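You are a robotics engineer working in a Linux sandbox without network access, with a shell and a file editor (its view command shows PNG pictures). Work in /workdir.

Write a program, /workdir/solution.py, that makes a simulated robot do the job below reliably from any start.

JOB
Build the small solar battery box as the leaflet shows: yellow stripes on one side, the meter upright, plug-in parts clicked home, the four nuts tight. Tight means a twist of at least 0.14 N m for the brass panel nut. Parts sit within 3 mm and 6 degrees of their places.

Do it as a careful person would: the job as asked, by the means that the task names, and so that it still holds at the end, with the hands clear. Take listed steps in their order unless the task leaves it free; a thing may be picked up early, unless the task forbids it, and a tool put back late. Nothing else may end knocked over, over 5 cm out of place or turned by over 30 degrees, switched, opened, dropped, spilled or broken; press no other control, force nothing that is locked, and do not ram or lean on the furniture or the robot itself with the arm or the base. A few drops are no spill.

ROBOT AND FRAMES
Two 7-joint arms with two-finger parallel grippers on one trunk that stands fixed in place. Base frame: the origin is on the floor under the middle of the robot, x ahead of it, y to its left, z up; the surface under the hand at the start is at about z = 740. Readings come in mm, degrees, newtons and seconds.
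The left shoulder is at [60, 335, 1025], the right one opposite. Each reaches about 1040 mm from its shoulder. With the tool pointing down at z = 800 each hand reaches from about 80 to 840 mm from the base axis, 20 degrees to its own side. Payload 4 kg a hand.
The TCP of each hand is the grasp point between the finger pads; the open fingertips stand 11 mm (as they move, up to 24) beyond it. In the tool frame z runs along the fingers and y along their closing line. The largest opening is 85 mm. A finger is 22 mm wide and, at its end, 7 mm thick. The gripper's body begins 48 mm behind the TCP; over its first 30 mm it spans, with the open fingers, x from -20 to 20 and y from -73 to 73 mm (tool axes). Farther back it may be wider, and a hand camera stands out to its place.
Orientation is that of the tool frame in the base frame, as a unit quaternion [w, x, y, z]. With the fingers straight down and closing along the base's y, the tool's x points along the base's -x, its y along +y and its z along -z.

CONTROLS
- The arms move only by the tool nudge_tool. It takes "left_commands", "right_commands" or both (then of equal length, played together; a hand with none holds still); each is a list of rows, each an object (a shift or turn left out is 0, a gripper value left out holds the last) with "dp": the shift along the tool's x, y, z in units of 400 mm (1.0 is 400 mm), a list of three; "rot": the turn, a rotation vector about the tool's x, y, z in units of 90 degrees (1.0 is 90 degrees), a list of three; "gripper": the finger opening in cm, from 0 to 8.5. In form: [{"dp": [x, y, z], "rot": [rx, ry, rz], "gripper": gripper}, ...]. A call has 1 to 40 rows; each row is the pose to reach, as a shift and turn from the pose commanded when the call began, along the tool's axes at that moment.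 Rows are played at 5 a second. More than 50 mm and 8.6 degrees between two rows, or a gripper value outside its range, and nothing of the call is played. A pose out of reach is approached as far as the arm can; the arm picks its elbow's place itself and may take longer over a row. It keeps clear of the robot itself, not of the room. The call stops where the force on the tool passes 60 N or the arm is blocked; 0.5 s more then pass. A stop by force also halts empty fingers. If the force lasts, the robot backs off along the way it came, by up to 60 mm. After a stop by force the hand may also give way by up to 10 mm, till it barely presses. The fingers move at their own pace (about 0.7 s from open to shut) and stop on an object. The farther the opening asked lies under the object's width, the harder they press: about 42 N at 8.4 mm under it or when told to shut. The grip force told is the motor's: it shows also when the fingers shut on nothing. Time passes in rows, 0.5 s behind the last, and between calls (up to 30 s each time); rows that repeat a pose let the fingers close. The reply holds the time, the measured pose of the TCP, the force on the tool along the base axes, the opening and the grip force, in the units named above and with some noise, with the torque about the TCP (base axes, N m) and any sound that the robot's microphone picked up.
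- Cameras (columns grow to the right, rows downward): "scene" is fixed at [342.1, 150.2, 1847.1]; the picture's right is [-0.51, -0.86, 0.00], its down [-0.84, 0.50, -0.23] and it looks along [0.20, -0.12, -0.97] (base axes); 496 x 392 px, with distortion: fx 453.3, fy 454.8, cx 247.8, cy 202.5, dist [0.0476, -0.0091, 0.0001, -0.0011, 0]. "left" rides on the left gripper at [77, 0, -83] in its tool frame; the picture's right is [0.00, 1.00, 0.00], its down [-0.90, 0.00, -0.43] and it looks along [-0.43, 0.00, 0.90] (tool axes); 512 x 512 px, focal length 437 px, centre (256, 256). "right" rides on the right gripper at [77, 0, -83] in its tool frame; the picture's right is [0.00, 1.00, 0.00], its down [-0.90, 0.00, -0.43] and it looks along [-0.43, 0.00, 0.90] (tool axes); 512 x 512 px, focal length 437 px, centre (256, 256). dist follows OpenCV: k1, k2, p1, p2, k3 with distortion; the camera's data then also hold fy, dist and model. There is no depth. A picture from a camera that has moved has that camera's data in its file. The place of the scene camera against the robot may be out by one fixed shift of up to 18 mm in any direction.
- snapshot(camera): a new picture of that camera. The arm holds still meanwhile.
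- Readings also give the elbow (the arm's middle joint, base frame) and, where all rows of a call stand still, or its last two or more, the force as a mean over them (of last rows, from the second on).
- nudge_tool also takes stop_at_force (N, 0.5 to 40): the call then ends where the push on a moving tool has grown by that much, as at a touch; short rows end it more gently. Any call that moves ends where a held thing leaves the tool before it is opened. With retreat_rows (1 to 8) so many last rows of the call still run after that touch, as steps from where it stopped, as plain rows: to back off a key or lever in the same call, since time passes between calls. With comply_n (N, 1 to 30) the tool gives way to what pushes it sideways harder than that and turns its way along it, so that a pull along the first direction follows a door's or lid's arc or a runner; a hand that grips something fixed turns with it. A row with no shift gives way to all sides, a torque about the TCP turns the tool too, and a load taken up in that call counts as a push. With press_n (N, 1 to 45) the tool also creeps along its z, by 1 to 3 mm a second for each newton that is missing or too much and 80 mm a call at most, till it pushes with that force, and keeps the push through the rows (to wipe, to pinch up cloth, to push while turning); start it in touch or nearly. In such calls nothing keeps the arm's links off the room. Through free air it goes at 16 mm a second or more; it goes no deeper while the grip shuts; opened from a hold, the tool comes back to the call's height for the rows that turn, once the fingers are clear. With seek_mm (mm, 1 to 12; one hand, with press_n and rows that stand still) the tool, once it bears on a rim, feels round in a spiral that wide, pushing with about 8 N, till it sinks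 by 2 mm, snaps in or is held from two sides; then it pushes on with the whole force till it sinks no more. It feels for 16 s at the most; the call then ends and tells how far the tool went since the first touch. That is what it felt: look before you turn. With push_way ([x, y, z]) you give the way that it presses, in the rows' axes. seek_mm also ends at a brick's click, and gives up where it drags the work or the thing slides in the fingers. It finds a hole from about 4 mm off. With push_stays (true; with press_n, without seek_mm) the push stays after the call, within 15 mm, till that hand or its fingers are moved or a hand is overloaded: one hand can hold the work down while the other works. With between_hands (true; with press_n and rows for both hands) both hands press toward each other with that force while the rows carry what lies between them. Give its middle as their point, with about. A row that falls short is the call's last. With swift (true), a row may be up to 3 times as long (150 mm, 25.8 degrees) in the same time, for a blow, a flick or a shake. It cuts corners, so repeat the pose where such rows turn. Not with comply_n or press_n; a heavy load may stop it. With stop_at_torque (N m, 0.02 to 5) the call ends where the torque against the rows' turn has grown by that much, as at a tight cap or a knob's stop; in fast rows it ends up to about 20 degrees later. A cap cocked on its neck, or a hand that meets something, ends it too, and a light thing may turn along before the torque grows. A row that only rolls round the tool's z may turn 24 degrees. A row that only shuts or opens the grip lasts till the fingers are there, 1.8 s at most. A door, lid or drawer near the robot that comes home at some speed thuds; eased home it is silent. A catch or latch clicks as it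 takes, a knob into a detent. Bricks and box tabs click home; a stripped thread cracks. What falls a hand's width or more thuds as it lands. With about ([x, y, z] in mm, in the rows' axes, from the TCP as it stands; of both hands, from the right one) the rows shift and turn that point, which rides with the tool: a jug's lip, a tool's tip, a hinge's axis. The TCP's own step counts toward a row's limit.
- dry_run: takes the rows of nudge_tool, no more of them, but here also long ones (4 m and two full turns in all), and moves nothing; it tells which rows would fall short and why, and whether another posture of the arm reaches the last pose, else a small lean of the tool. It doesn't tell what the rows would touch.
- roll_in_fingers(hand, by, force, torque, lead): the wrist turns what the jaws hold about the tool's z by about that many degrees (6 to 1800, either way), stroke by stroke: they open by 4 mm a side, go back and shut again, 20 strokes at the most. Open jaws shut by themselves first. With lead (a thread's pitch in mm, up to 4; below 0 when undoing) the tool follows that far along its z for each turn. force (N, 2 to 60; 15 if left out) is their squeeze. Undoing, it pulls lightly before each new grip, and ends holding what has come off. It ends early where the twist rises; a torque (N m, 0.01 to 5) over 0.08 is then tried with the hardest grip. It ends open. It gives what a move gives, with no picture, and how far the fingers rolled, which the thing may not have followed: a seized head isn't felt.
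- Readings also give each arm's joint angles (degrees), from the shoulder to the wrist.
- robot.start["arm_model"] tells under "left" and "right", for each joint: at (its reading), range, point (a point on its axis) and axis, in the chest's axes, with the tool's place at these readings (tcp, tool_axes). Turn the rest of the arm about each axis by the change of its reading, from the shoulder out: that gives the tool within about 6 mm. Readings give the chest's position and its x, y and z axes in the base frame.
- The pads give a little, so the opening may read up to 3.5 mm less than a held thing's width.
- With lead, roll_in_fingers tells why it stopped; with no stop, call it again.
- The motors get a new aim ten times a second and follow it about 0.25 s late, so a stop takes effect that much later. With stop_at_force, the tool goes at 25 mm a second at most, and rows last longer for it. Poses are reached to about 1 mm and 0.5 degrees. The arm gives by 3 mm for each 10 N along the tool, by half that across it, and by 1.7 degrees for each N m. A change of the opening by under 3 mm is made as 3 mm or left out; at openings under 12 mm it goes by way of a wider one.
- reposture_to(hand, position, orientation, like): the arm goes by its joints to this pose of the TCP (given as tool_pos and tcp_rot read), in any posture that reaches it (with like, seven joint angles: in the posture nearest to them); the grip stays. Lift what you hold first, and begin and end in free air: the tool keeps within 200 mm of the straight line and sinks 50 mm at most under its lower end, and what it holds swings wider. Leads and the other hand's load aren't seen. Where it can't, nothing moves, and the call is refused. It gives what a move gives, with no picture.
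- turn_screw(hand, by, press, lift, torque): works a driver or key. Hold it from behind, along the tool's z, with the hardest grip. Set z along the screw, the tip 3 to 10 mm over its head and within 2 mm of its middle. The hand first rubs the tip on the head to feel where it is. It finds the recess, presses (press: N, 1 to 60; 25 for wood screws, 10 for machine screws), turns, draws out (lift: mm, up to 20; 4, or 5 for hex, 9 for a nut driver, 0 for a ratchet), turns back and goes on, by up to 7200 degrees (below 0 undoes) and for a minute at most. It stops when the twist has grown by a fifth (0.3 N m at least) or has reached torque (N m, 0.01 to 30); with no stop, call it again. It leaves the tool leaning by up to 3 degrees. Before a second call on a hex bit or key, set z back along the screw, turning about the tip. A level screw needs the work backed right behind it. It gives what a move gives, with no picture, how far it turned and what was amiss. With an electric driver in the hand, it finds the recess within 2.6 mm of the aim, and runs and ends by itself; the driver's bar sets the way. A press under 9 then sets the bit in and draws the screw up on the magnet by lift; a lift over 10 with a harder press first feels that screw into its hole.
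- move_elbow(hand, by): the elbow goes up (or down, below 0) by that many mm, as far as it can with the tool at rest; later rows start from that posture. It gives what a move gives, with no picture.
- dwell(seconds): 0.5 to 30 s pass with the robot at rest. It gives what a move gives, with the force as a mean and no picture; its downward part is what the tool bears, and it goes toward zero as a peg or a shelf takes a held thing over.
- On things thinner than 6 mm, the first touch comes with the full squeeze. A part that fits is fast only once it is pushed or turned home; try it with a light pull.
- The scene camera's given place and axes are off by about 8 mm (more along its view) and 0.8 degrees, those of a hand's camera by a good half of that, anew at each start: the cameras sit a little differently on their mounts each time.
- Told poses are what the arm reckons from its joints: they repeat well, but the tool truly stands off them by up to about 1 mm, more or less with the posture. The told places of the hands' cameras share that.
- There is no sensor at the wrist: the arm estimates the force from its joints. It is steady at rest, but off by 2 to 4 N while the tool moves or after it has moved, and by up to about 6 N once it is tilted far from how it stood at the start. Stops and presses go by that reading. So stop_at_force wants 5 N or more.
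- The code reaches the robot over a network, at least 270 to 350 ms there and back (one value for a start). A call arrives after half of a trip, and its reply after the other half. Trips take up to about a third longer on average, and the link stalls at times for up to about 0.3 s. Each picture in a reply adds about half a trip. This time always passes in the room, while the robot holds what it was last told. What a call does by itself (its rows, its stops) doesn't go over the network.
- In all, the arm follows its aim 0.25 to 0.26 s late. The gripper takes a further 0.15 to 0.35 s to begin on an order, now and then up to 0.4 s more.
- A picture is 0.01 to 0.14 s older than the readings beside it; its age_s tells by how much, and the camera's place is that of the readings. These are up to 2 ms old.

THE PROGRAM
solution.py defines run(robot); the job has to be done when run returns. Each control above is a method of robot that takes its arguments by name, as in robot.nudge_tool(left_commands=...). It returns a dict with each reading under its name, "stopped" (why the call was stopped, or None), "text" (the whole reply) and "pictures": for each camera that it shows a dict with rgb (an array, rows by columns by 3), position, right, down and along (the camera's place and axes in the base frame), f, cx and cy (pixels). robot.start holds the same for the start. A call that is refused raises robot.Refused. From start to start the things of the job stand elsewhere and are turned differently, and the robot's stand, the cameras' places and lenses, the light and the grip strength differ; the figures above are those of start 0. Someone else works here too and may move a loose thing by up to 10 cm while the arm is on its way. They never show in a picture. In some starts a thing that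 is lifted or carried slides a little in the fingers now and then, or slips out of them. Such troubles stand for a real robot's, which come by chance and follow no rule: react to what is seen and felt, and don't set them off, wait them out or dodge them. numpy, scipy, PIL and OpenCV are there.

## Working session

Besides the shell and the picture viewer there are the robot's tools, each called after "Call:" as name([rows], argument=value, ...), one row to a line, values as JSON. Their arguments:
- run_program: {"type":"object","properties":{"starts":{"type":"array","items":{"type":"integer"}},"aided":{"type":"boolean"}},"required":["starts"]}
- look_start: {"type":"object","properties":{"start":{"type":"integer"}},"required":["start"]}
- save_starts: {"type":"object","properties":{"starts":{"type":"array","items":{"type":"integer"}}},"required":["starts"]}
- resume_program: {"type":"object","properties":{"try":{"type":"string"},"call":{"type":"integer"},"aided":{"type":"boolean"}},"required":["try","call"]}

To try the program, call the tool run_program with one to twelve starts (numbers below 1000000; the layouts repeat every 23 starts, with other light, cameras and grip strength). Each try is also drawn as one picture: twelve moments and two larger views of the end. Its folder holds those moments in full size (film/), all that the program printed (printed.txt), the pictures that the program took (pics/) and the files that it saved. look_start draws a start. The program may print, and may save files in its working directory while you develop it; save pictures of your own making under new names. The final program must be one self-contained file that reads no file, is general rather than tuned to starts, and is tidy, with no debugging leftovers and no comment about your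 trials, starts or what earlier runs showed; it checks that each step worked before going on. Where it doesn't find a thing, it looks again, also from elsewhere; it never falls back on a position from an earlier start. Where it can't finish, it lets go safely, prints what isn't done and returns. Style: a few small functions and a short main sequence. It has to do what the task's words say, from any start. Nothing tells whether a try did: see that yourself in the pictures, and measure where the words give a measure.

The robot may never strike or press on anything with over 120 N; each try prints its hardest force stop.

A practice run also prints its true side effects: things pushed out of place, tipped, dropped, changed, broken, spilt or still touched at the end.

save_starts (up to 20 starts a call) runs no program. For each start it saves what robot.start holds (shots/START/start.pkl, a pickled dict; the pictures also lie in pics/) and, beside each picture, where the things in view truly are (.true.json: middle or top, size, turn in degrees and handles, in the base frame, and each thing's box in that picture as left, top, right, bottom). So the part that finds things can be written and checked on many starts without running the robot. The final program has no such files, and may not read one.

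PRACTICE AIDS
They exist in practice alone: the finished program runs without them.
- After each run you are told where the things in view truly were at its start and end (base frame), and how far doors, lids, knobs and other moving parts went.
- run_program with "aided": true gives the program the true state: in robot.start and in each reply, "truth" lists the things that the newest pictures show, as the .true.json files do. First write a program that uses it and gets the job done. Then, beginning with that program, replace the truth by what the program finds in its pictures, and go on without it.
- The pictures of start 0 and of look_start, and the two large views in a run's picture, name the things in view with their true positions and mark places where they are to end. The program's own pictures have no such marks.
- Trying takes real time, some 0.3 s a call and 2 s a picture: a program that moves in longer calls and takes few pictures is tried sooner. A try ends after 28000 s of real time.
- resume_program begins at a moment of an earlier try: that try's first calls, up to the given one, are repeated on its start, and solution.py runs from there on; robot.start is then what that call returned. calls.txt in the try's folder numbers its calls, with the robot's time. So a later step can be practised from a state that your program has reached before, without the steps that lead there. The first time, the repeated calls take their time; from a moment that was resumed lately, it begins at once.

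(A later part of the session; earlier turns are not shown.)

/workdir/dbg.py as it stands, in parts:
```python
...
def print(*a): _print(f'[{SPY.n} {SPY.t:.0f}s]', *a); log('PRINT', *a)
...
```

Call:
run_program(starts=[240,243,245,247])

```text
start 240: the program ran to its end; ended at 1714 s after 428 calls; force stops 0; side effects: none; picture: runs/030_start240/film.png
truly, at the start (base frame, mm): green project housing middle [698.0, 50.0, 785.0], turned -78.0 degrees; small lead battery middle [509.0, 354.0, 769.0], turned -78.0 degrees; green top panel middle [655.0, 312.0, 757.0], turned -78.0 degrees; red terminal link middle [523.0, 244.0, 747.0], turned -78.0 degrees; black terminal link middle [530.0, 133.0, 747.0], turned -115.0 degrees; plug-in charge controller middle [728.0, -146.0, 768.0], turned -84.0 degrees; cut-off relay middle [811.0, -318.0, 766.0], turned -84.0 degrees; purple blade fuse middle [684.0, -252.0, 764.0], turned -84.0 degrees; orange blade fuse middle [670.0, -133.0, 764.0], turned -84.0 degrees; brass panel nut middle [617.0, -139.0, 765.0], turned -84.0 degrees; brass panel nut middle [623.0, -199.0, 765.0], turned -84.0 degrees; brass panel nut middle [630.0, -258.0, 765.0], turned -84.0 degrees; brass panel nut middle [637.0, -318.0, 765.0], turned -84.0 degrees; round volt meter middle [789.0, -124.0, 757.0], turned -84.0 degrees; teal usb insert middle [797.0, -194.0, 757.0], turned -84.0 degrees; red rocker insert middle [805.0, -260.0, 759.0], turned -84.0 degrees
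truly, at the end (base frame, mm): green project housing middle [611.0, 50.0, 785.0], turned -78.0 degrees; small lead battery middle [620.0, 92.0, 774.0], turned -78.0 degrees; green top panel middle [612.0, 50.0, 833.0], turned -78.0 degrees; brass panel nut middle [648.0, 157.0, 827.0], turned -117.0 degrees; brass panel nut middle [536.0, 134.0, 827.0], turned -118.0 degrees; brass panel nut middle [687.0, -34.0, 827.0], turned -122.0 degrees; brass panel nut middle [575.0, -56.0, 827.0], turned -117.0 degrees; round volt meter middle [647.0, 100.0, 820.0], turned -78.0 degrees; teal usb insert middle [664.0, 13.0, 820.0], turned -78.0 degrees; red rocker insert middle [656.0, 55.0, 821.0], turned -78.0 degrees; yellow jack insert middle [565.0, 81.0, 820.0], turned -78.0 degrees; black jack insert middle [576.0, 26.0, 820.0], turned 11.0 degrees; white jack insert middle [584.0, -11.0, 820.0], turned -78.0 degrees; green pilot lens middle [629.0, -14.0, 821.0], turned 9.0 degrees; blue pilot lens middle [635.0, -41.0, 821.0], turned -78.0 degrees; yellow patch lead middle [724.0, -526.0, 743.0]
the green lamp slipped out of the fingers; trying again
The battery box is built.

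start 243: the program ran to its end; ended at 1629 s after 416 calls; force stops 0; side effects: none; picture: runs/030_start243/film.png
truly, at the start (base frame, mm): green project housing middle [663.0, 86.0, 785.0], turned -78.0 degrees; small lead battery middle [470.0, 395.0, 769.0], turned -80.0 degrees; green top panel middle [619.0, 341.0, 757.0], turned -68.0 degrees; red terminal link middle [451.0, 291.0, 747.0], turned -101.0 degrees; black terminal link middle [486.0, 226.0, 747.0], turned 147.0 degrees; plug-in charge controller middle [680.0, -108.0, 768.0], turned -73.0 degrees; cut-off relay middle [793.0, -261.0, 766.0], turned -73.0 degrees; purple blade fuse middle [656.0, -220.0, 764.0], turned -73.0 degrees; orange blade fuse middle [621.0, -105.0, 764.0], turned -73.0 degrees; brass panel nut middle [569.0, -121.0, 765.0], turned -73.0 degrees; brass panel nut middle [587.0, -178.0, 765.0], turned -73.0 degrees; brass panel nut middle [604.0, -235.0, 765.0], turned -73.0 degrees; brass panel nut middle [622.0, -293.0, 765.0], turned -73.0 degrees; round volt meter middle [736.0, -75.0, 757.0], turned -73.0 degrees; teal usb insert middle [756.0, -142.0, 757.0], turned -73.0 degrees; red rocker insert middle [776.0, -206.0, 759.0], turned -73.0 degrees
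truly, at the end (base frame, mm): green project housing middle [578.0, 69.0, 785.0], turned -78.0 degrees; green top panel middle [578.0, 68.0, 833.0], turned -79.0 degrees; brass panel nut middle [614.0, 175.0, 827.0], turned -131.0 degrees; brass panel nut middle [503.0, 152.0, 827.0], turned -117.0 degrees; brass panel nut middle [653.0, -15.0, 827.0], turned -118.0 degrees; brass panel nut middle [542.0, -38.0, 827.0], turned -112.0 degrees; round volt meter middle [613.0, 118.0, 820.0], turned -78.0 degrees; teal usb insert middle [631.0, 32.0, 820.0], turned -78.0 degrees; red rocker insert middle [622.0, 74.0, 821.0], turned -79.0 degrees; yellow jack insert middle [531.0, 99.0, 820.0], turned -78.0 degrees; black jack insert middle [542.0, 44.0, 820.0], turned 11.0 degrees; white jack insert middle [550.0, 7.0, 820.0], turned -78.0 degrees; green pilot lens middle [595.0, 4.0, 821.0], turned 12.0 degrees; blue pilot lens middle [601.0, -22.0, 821.0], turned -74.0 degrees; yellow patch lead middle [689.0, -491.0, 743.0]
The battery box is built.

start 245: the program ran to its end; ended at 1647 s after 421 calls; force stops 0; side effects: none; picture: runs/030_start245/film.png
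truly, at the start (base frame, mm): green project housing middle [663.0, 157.0, 785.0], turned -78.0 degrees; small lead battery middle [468.0, 453.0, 769.0], turned -94.0 degrees; green top panel middle [620.0, 418.0, 757.0], turned -78.0 degrees; red terminal link middle [484.0, 325.0, 747.0], turned -82.0 degrees; black terminal link middle [533.0, 275.0, 747.0], turned 65.0 degrees; plug-in charge controller middle [677.0, -41.0, 768.0], turned -71.0 degrees; cut-off relay middle [796.0, -191.0, 766.0], turned -71.0 degrees; purple blade fuse middle [657.0, -154.0, 764.0], turned -71.0 degrees; orange blade fuse middle [618.0, -41.0, 764.0], turned -71.0 degrees; brass panel nut middle [567.0, -58.0, 765.0], turned -71.0 degrees; brass panel nut middle [586.0, -115.0, 765.0], turned -71.0 degrees; brass panel nut middle [606.0, -172.0, 765.0], turned -71.0 degrees; brass panel nut middle [626.0, -229.0, 765.0], turned -71.0 degrees; round volt meter middle [732.0, -7.0, 757.0], turned -71.0 degrees; teal usb insert middle [755.0, -73.0, 757.0], turned -71.0 degrees; red rocker insert middle [777.0, -136.0, 759.0], turned -71.0 degrees
truly, at the end (base frame, mm): green project housing middle [571.0, 152.0, 785.0], turned -77.0 degrees; small lead battery middle [578.0, 195.0, 774.0], turned -76.0 degrees; green top panel middle [571.0, 152.0, 833.0], turned -76.0 degrees; brass panel nut middle [604.0, 260.0, 827.0], turned -112.0 degrees; brass panel nut middle [493.0, 233.0, 827.0], turned -145.0 degrees; brass panel nut middle [649.0, 71.0, 827.0], turned -113.0 degrees; brass panel nut middle [538.0, 45.0, 827.0], turned -98.0 degrees; round volt meter middle [604.0, 203.0, 820.0], turned -76.0 degrees; teal usb insert middle [625.0, 118.0, 820.0], turned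 -77.0 degrees; red rocker insert middle [615.0, 160.0, 821.0], turned -77.0 degrees; yellow jack insert middle [523.0, 182.0, 820.0], turned -77.0 degrees; black jack insert middle [536.0, 127.0, 820.0], turned 13.0 degrees; white jack insert middle [545.0, 90.0, 820.0], turned -76.0 degrees; green pilot lens middle [591.0, 89.0, 821.0], turned 13.0 degrees; blue pilot lens middle [597.0, 63.0, 821.0], turned -76.0 degrees; yellow patch lead middle [689.0, -420.0, 743.0]
the fingers missed the nut 4; trying again
the nut 4 is not where it was; trying again
The battery box is built.

start 247: the program ran to its end; ended at 1639 s after 425 calls; force stops 0; side effects: none; picture: runs/030_start247/film.png
truly, at the start (base frame, mm): green project housing middle [663.0, 86.0, 785.0], turned -78.0 degrees; small lead battery middle [469.0, 398.0, 769.0], turned -82.0 degrees; green top panel middle [610.0, 339.0, 757.0], turned -85.0 degrees; red terminal link middle [470.0, 204.0, 747.0], turned -100.0 degrees; black terminal link middle [525.0, -26.0, 747.0], turned 18.0 degrees; plug-in charge controller middle [680.0, -98.0, 768.0], turned -78.0 degrees; cut-off relay middle [777.0, -262.0, 766.0], turned -78.0 degrees; purple blade fuse middle [645.0, -207.0, 764.0], turned -78.0 degrees; orange blade fuse middle [621.0, -90.0, 764.0], turned -78.0 degrees; brass panel nut middle [568.0, -100.0, 765.0], turned -78.0 degrees; brass panel nut middle [580.0, -159.0, 765.0], turned -78.0 degrees; brass panel nut middle [592.0, -218.0, 765.0], turned -78.0 degrees; brass panel nut middle [604.0, -277.0, 765.0], turned -78.0 degrees; round volt meter middle [738.0, -71.0, 757.0], turned -78.0 degrees; teal usb insert middle [752.0, -139.0, 757.0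], turned -78.0 degrees; red rocker insert middle [766.0, -205.0, 759.0], turned -78.0 degrees
truly, at the end (base frame, mm): green project housing middle [576.0, 84.0, 785.0], turned -79.0 degrees; small lead battery middle [584.0, 126.0, 774.0], turned -79.0 degrees; green top panel middle [576.0, 84.0, 833.0], turned -79.0 degrees; brass panel nut middle [612.0, 191.0, 827.0], turned -117.0 degrees; brass panel nut middle [501.0, 168.0, 827.0], turned -162.0 degrees; brass panel nut middle [650.0, 0.0, 827.0], turned -118.0 degrees; brass panel nut middle [539.0, -22.0, 827.0], turned -113.0 degrees; round volt meter middle [611.0, 134.0, 820.0], turned -79.0 degrees; teal usb insert middle [628.0, 47.0, 820.0], turned -79.0 degrees; red rocker insert middle [620.0, 89.0, 821.0], turned -79.0 degrees; yellow jack insert middle [529.0, 115.0, 820.0], turned -78.0 degrees; black jack insert middle [540.0, 60.0, 820.0], turned 11.0 degrees; white jack insert middle [547.0, 23.0, 820.0], turned -78.0 degrees; green pilot lens middle [593.0, 20.0, 821.0], turned 11.0 degrees; blue pilot lens middle [598.0, -7.0, 821.0], turned -79.0 degrees; yellow patch lead middle [689.0, -491.0, 743.0]
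the fingers missed the nut 4; trying again
the nut 4 is not where it was; trying again
The battery box is built.
```

```bash
cd /workdir
for r in 028_start233 028_start249 029_start234 029_start236 029_start238 029_start239 030_start240 030_start243 030_start245 030_start247; do echo -n "$r: "; awk '{d=$2-p; p=$2; if($4~/roll/){printf "%s%.0f", (last && $1-last>4?"  | ":" "), d; last=$1}} END{print ""}' runs/$r/calls.txt; done; grep -n roll_ runs/025_start139/log.txt | sed -E 's/ F\[[^]]*\]//' | cut -c1-250 | head -12; ls runs/030_start240/pics/*.png | tail -9
```

```text
028_start233:  62 71 48 12 15  | 62 70 50 11 18  | 62 71 50 12 11  | 62 71 51 12 20
028_start249:  63 71 49 12 10  | 62 72 51 12 11  | 63 72 49 12 11  | 64 71 40 12 19
029_start234:  63 73 41 21 19  | 62 72 50 12 13  | 62 72 52 12 11  | 62 72 51 12 18
029_start236:  62 72 48 11 12  | 62 71 49 12 9  | 62 71 50 12 19  | 61 72 51 12 19
029_start238:  63 72 48 12 18  | 62 72 50 11 19  | 63 72 52 12 18  | 61 72 50 12 18
029_start239:  63 71 40 12 37  | 62 71 50 12 18  | 63 72 49 12 12  | 63 71 39 12 12
030_start240:  64 72 40 21 13  | 62 72 50 12 18  | 61 71 50 12 19  | 62 72 50 11 12
030_start243:  64 71 39 12 26  | 62 71 50 12 11  | 61 72 50 12 20  | 61 72 51 12 20
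030_start245:  62 71 48 11 10  | 62 71 50 12 19  | 63 71 40 21 10  | 64 70 39 12 17
030_start247:  63 71 40 21 10  | 62 72 50 12 11  | 62 70 51 12 11  | 61 72 50 12 11
383:  #195 t547.4 roll_ l n0 {'by': 1800, 'force': 15, 'torque': 0.2, 'lead': 0.8} [610.7, 116.8, 848.2] M[0.06, 0.24, 0.22] gap29.3/0.1 fingers rolled: 930.0 | strokes: 6
385:  #197 t620.7 roll_ l n0 {'by': 1800, 'force': 15, 'torque': 0.2, 'lead': 0.8} [611.5, 116.0, 849.0] M[0.1, -0.2, 0.1] gap29.3/0.0 fingers rolled: 900.0 | strokes: 6
387:  #199 t661.3 roll_ l n0 {'by': 1800, 'force': 15, 'torque': 0.2, 'lead': 0.8} [611.4, 116.6, 849.5] M[0.14, 0.04, 0.21] gap29.3/0.1 fingers rolled: 322.0 | strokes: 4 | stopped: the twist at the wrist rose to the torque asked for
389:  #201 t675.0 roll_ l n0 {'by': 1800, 'force': 15, 'torque': 0.2, 'lead': 0.8} [610.7, 116.0, 850.0] M[-0.01, -0.06, 0.15] gap29.3/0.1 fingers rolled: 2.0 | strokes: 2 | stopped: the twist at the wrist rose to the torque asked for
390:  #202 t687.1 roll_ l n0 {'by': 120, 'force': 15, 'torque': 0.35, 'lead': 0.8} [610.9, 116.3, 850.1] M[-0.08, 0.07, 0.13] gap29.7/0.1 fingers rolled: 2.0 | strokes: 2 | stopped: the twist at the wrist rose to the torque asked for
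427:  #226 t790.8 roll_ r n0 {'by': 1800, 'force': 15, 'torque': 0.2, 'lead': 0.8} [537.8, -96.7, 847.8] M[0.28, -0.07, 0.31] gap29.3/0.1 fingers rolled: 890.0 | strokes: 6
429:  #228 t863.1 roll_ r n0 {'by': 1800, 'force': 15, 'torque': 0.2, 'lead': 0.8} [537.9, -96.5, 847.9] M[0.13, 0.23, 0.13] gap29.3/0.0 fingers rolled: 900.0 | strokes: 6
431:  #230 t913.3 roll_ r n0 {'by': 1800, 'force': 15, 'torque': 0.2, 'lead': 0.8} [536.7, -96.3, 850.6] M[0.22, -0.18, 0.24] gap29.3/0.0 fingers rolled: 373.0 | strokes: 5 | stopped: the twist at the wrist rose to the torque asked for
433:  #232 t926.6 roll_ r n0 {'by': 1800, 'force': 15, 'torque': 0.2, 'lead': 0.8} [538.6, -97.5, 849.5] M[0.22, 0.04, 0.31] gap29.3/0.1 fingers rolled: 1.0 | strokes: 2 | stopped: the twist at the wrist rose to the torque asked for
434:  #233 t939.2 roll_ r n0 {'by': 120, 'force': 15, 'torque': 0.35, 'lead': 0.8} [538.4, -97.7, 849.7] M[-0.08, -0.04, 0.35] gap29.7/0.0 fingers rolled: 1.0 | strokes: 2 | stopped: the twist at the wrist rose to the torque asked for
470:  #256 t1037.6 roll_ r n0 {'by': 1800, 'force': 15, 'torque': 0.2, 'lead': 0.8} [649.6, -74.2, 849.5] M[0.13, 0.04, 0.26] gap29.3/0.0 fingers rolled: 870.0 | strokes: 6
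472:  #258 t1110.6 roll_ r n0 {'by': 1800, 'force': 15, 'torque': 0.2, 'lead': 0.8} [649.2, -74.3, 847.5] M[0.26, 0.02, 0.23] gap29.3/0.0 fingers rolled: 900.0 | strokes: 6
runs/030_start240/pics/437_right.png
runs/030_start240/pics/443_right.png
runs/030_start240/pics/451_right.png
runs/030_start240/pics/459_right.png
runs/030_start240/pics/462_right.png
runs/030_start240/pics/464_right.png
runs/030_start240/pics/466_right.png
runs/030_start240/pics/470_right.png
runs/030_start240/pics/473_right.png
```

```bash
cd /workdir && cmp solution.py final_v5.py && echo same && python3 -c "import ast;ast.parse(open('solution.py').read());print('parses')" && wc solution.py && grep -nE "open\(|pickle|truth|imwrite|\.save\(|np\.load|dbg|debug|TODO" solution.py | head -20; grep -n "^import\|^from" solution.py; awk 'length>120' solution.py | wc -l
```

```text
same
parses
 1140  7285 55184 solution.py
9:import re
10:from contextlib import suppress
11:from dataclasses import dataclass, field, replace
12:from functools import cache
13:from itertools import product
14:from operator import itemgetter
16:import cv2
17:import numpy as np
18:from numpy.linalg import inv, norm
19:from scipy.optimize import least_squares
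20:from scipy.spatial.transform import Rotation
0
```

```bash
cd /workdir && tail -n 110 solution.py; ls -t | head -30
```

```text
        hand.move(bench.berth @ grasp, step=8)
        housing.at = bench.berth.copy()
    hand.let_go(width + 17)
    if not held:
        raise Setback('the fingers missed the housing')


def seated(bench, hand, part):
    """Whether a picture shows the part in its place."""
    for away in (185, 230):
        view = hand.look(apply(bench.where(part), [0, 0, part.size[2]]), hand.tool, away, gap=60)
        bench.see(view, part if part.name == 'panel' else bench.things[part.host])
        frame, share = fit(view, top_of(part), bench.where(part), (1, 1, 3, 0, 0, 2))
        if share > 0.6 and near(frame, bench.where(part), 3):
            return True
    return False


def install(bench, part):
    """Brings a part to its seat. A part that clicks has to be heard going home, the others are looked at."""
    draw_near(bench)
    host = bench.things[part.seat[0]]
    way = bench.plan(part, bench.where(part), bench.seats(part)) or turn_round(bench, part)
    hand, place = way.hand, inv(bench.where(host)) @ way.goal
    if part.name == 'panel' and not behold(bench, hand, host, apply(host.at, [0, 0, BOARD]), way.goal @ way.grasp, 230):
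        raise Setback('the housing is not where it was')
    take(bench, part, way)
    if not any(put(bench, hand, place) for _ in range(3)):
        set_down(bench, hand)
        raise Setback(f'the {part.name} did not go home')
    part.host, part.place = host.name, place
    hand.let_go(way.width + 5)
    if part.name in ('battery', 'panel') and not seated(bench, hand, part):
        part.at, part.host = bench.where(part), None
        raise Setback(f'the {part.name} does not sit right')


def tighten(bench, nut):
    """Runs a nut down its stud, and twists it till a fresh grip no longer turns it."""
    def grasp(yaw):
        return tool_pose(*apply(bench.where(panel), [*nut.seat[1:3], LID + 5 + fingertip(20)]), yaw)

    draw_near(bench)
    panel = bench.things['panel']
    hand = max(bench.hands, key=lambda hand: min(hand.spare(grasp(180)), 20) + (hand is bench.busy))
    if not behold(bench, hand, panel, bench.where(nut)[:3, 3], grasp(180), gap=32):
        raise Setback('the box is not where it was')
    hand.move(raised(grasp(180), 34), raised(grasp(180), 20))
    tight = False
    for twist in (0.2, 0.2, 0.2, 0.2, 0.16, 0.16):
        if hand.gap < 26 or not hand.move(grasp(yaw_of(hand.tool)), stop_at_force=10):
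            break
        tight = hand.roll(1800, twist) and hand.reading['fingers rolled'] < 60
        if tight:
            hand.roll(120, 0.35)   # a last pull, about as hard as the fingers can hold
            break
    hand.let_go(30)
    nut.place[2, 3] = LID
    if not (tight and seated(bench, hand, nut)):
        raise Setback(f'{nut.name} is not tight')


def retrieve(bench, part):
    """Finds a part that has fallen out of the fingers."""
    hand = bench.busy
    last = hand.tool @ hand.hold
    hand.park()
    if not bench.hunt(part, pose(*last[:3, 3], yaw_of(last))):
        raise Failed(f'the {part.name} fell, and does not stand upright anywhere in sight')


def attempt(step, bench, part):
    """Repeats a step for as long as it only meets setbacks, six times at most."""
    for _ in range(6):
        try:
            return step(bench, part)
        except Setback as setback:
            print(f'{setback}; trying again')
            if isinstance(setback, Slip):
                retrieve(bench, part)
    raise Failed(f'too many setbacks with the {part.name}')


def withdraw(bench):
    """Puts down whatever is still held, and takes the hands away."""
    for hand in bench.hands:
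        if hand.load:
            with suppress(Setback):
                set_down(bench, hand)
    bench.busy.park()


def run(robot):
    bench = Bench(robot)
    left_to_do = list(bench.parts)
    try:
        for hand in reversed(bench.hands):
            bench.use(hand).calibrate()
        bench.survey([thing for thing in bench.things.values() if not thing.host])
        for part in bench.parts:
            if part.name == 'relay':
                bench.berth = choose_berth(bench)
            attempt(install, bench, part)
            if part.name.startswith('nut'):
                attempt(tighten, bench, part)
            left_to_do.remove(part)
        print('The battery box is built.')
    except (Failed, robot.Refused) as failure:
        print(f'Stopped: {failure}. Not done: {", ".join(part.name for part in left_to_do)}.')
    withdraw(bench)
runs
last.py
src_v5
final_v5.py
solution.py
t20.py
dbg.py
x5.py
t19.py
t18.py
t17.py
src_v4
x4.py
rep.sh
t16.py
t15.py
t14.py
x3.py
src
t13.py
plan_t.py
t12.py
t11.py
t10.py
t9.py
lg.sh
t8.py
t7.py
mounts.pkl
```

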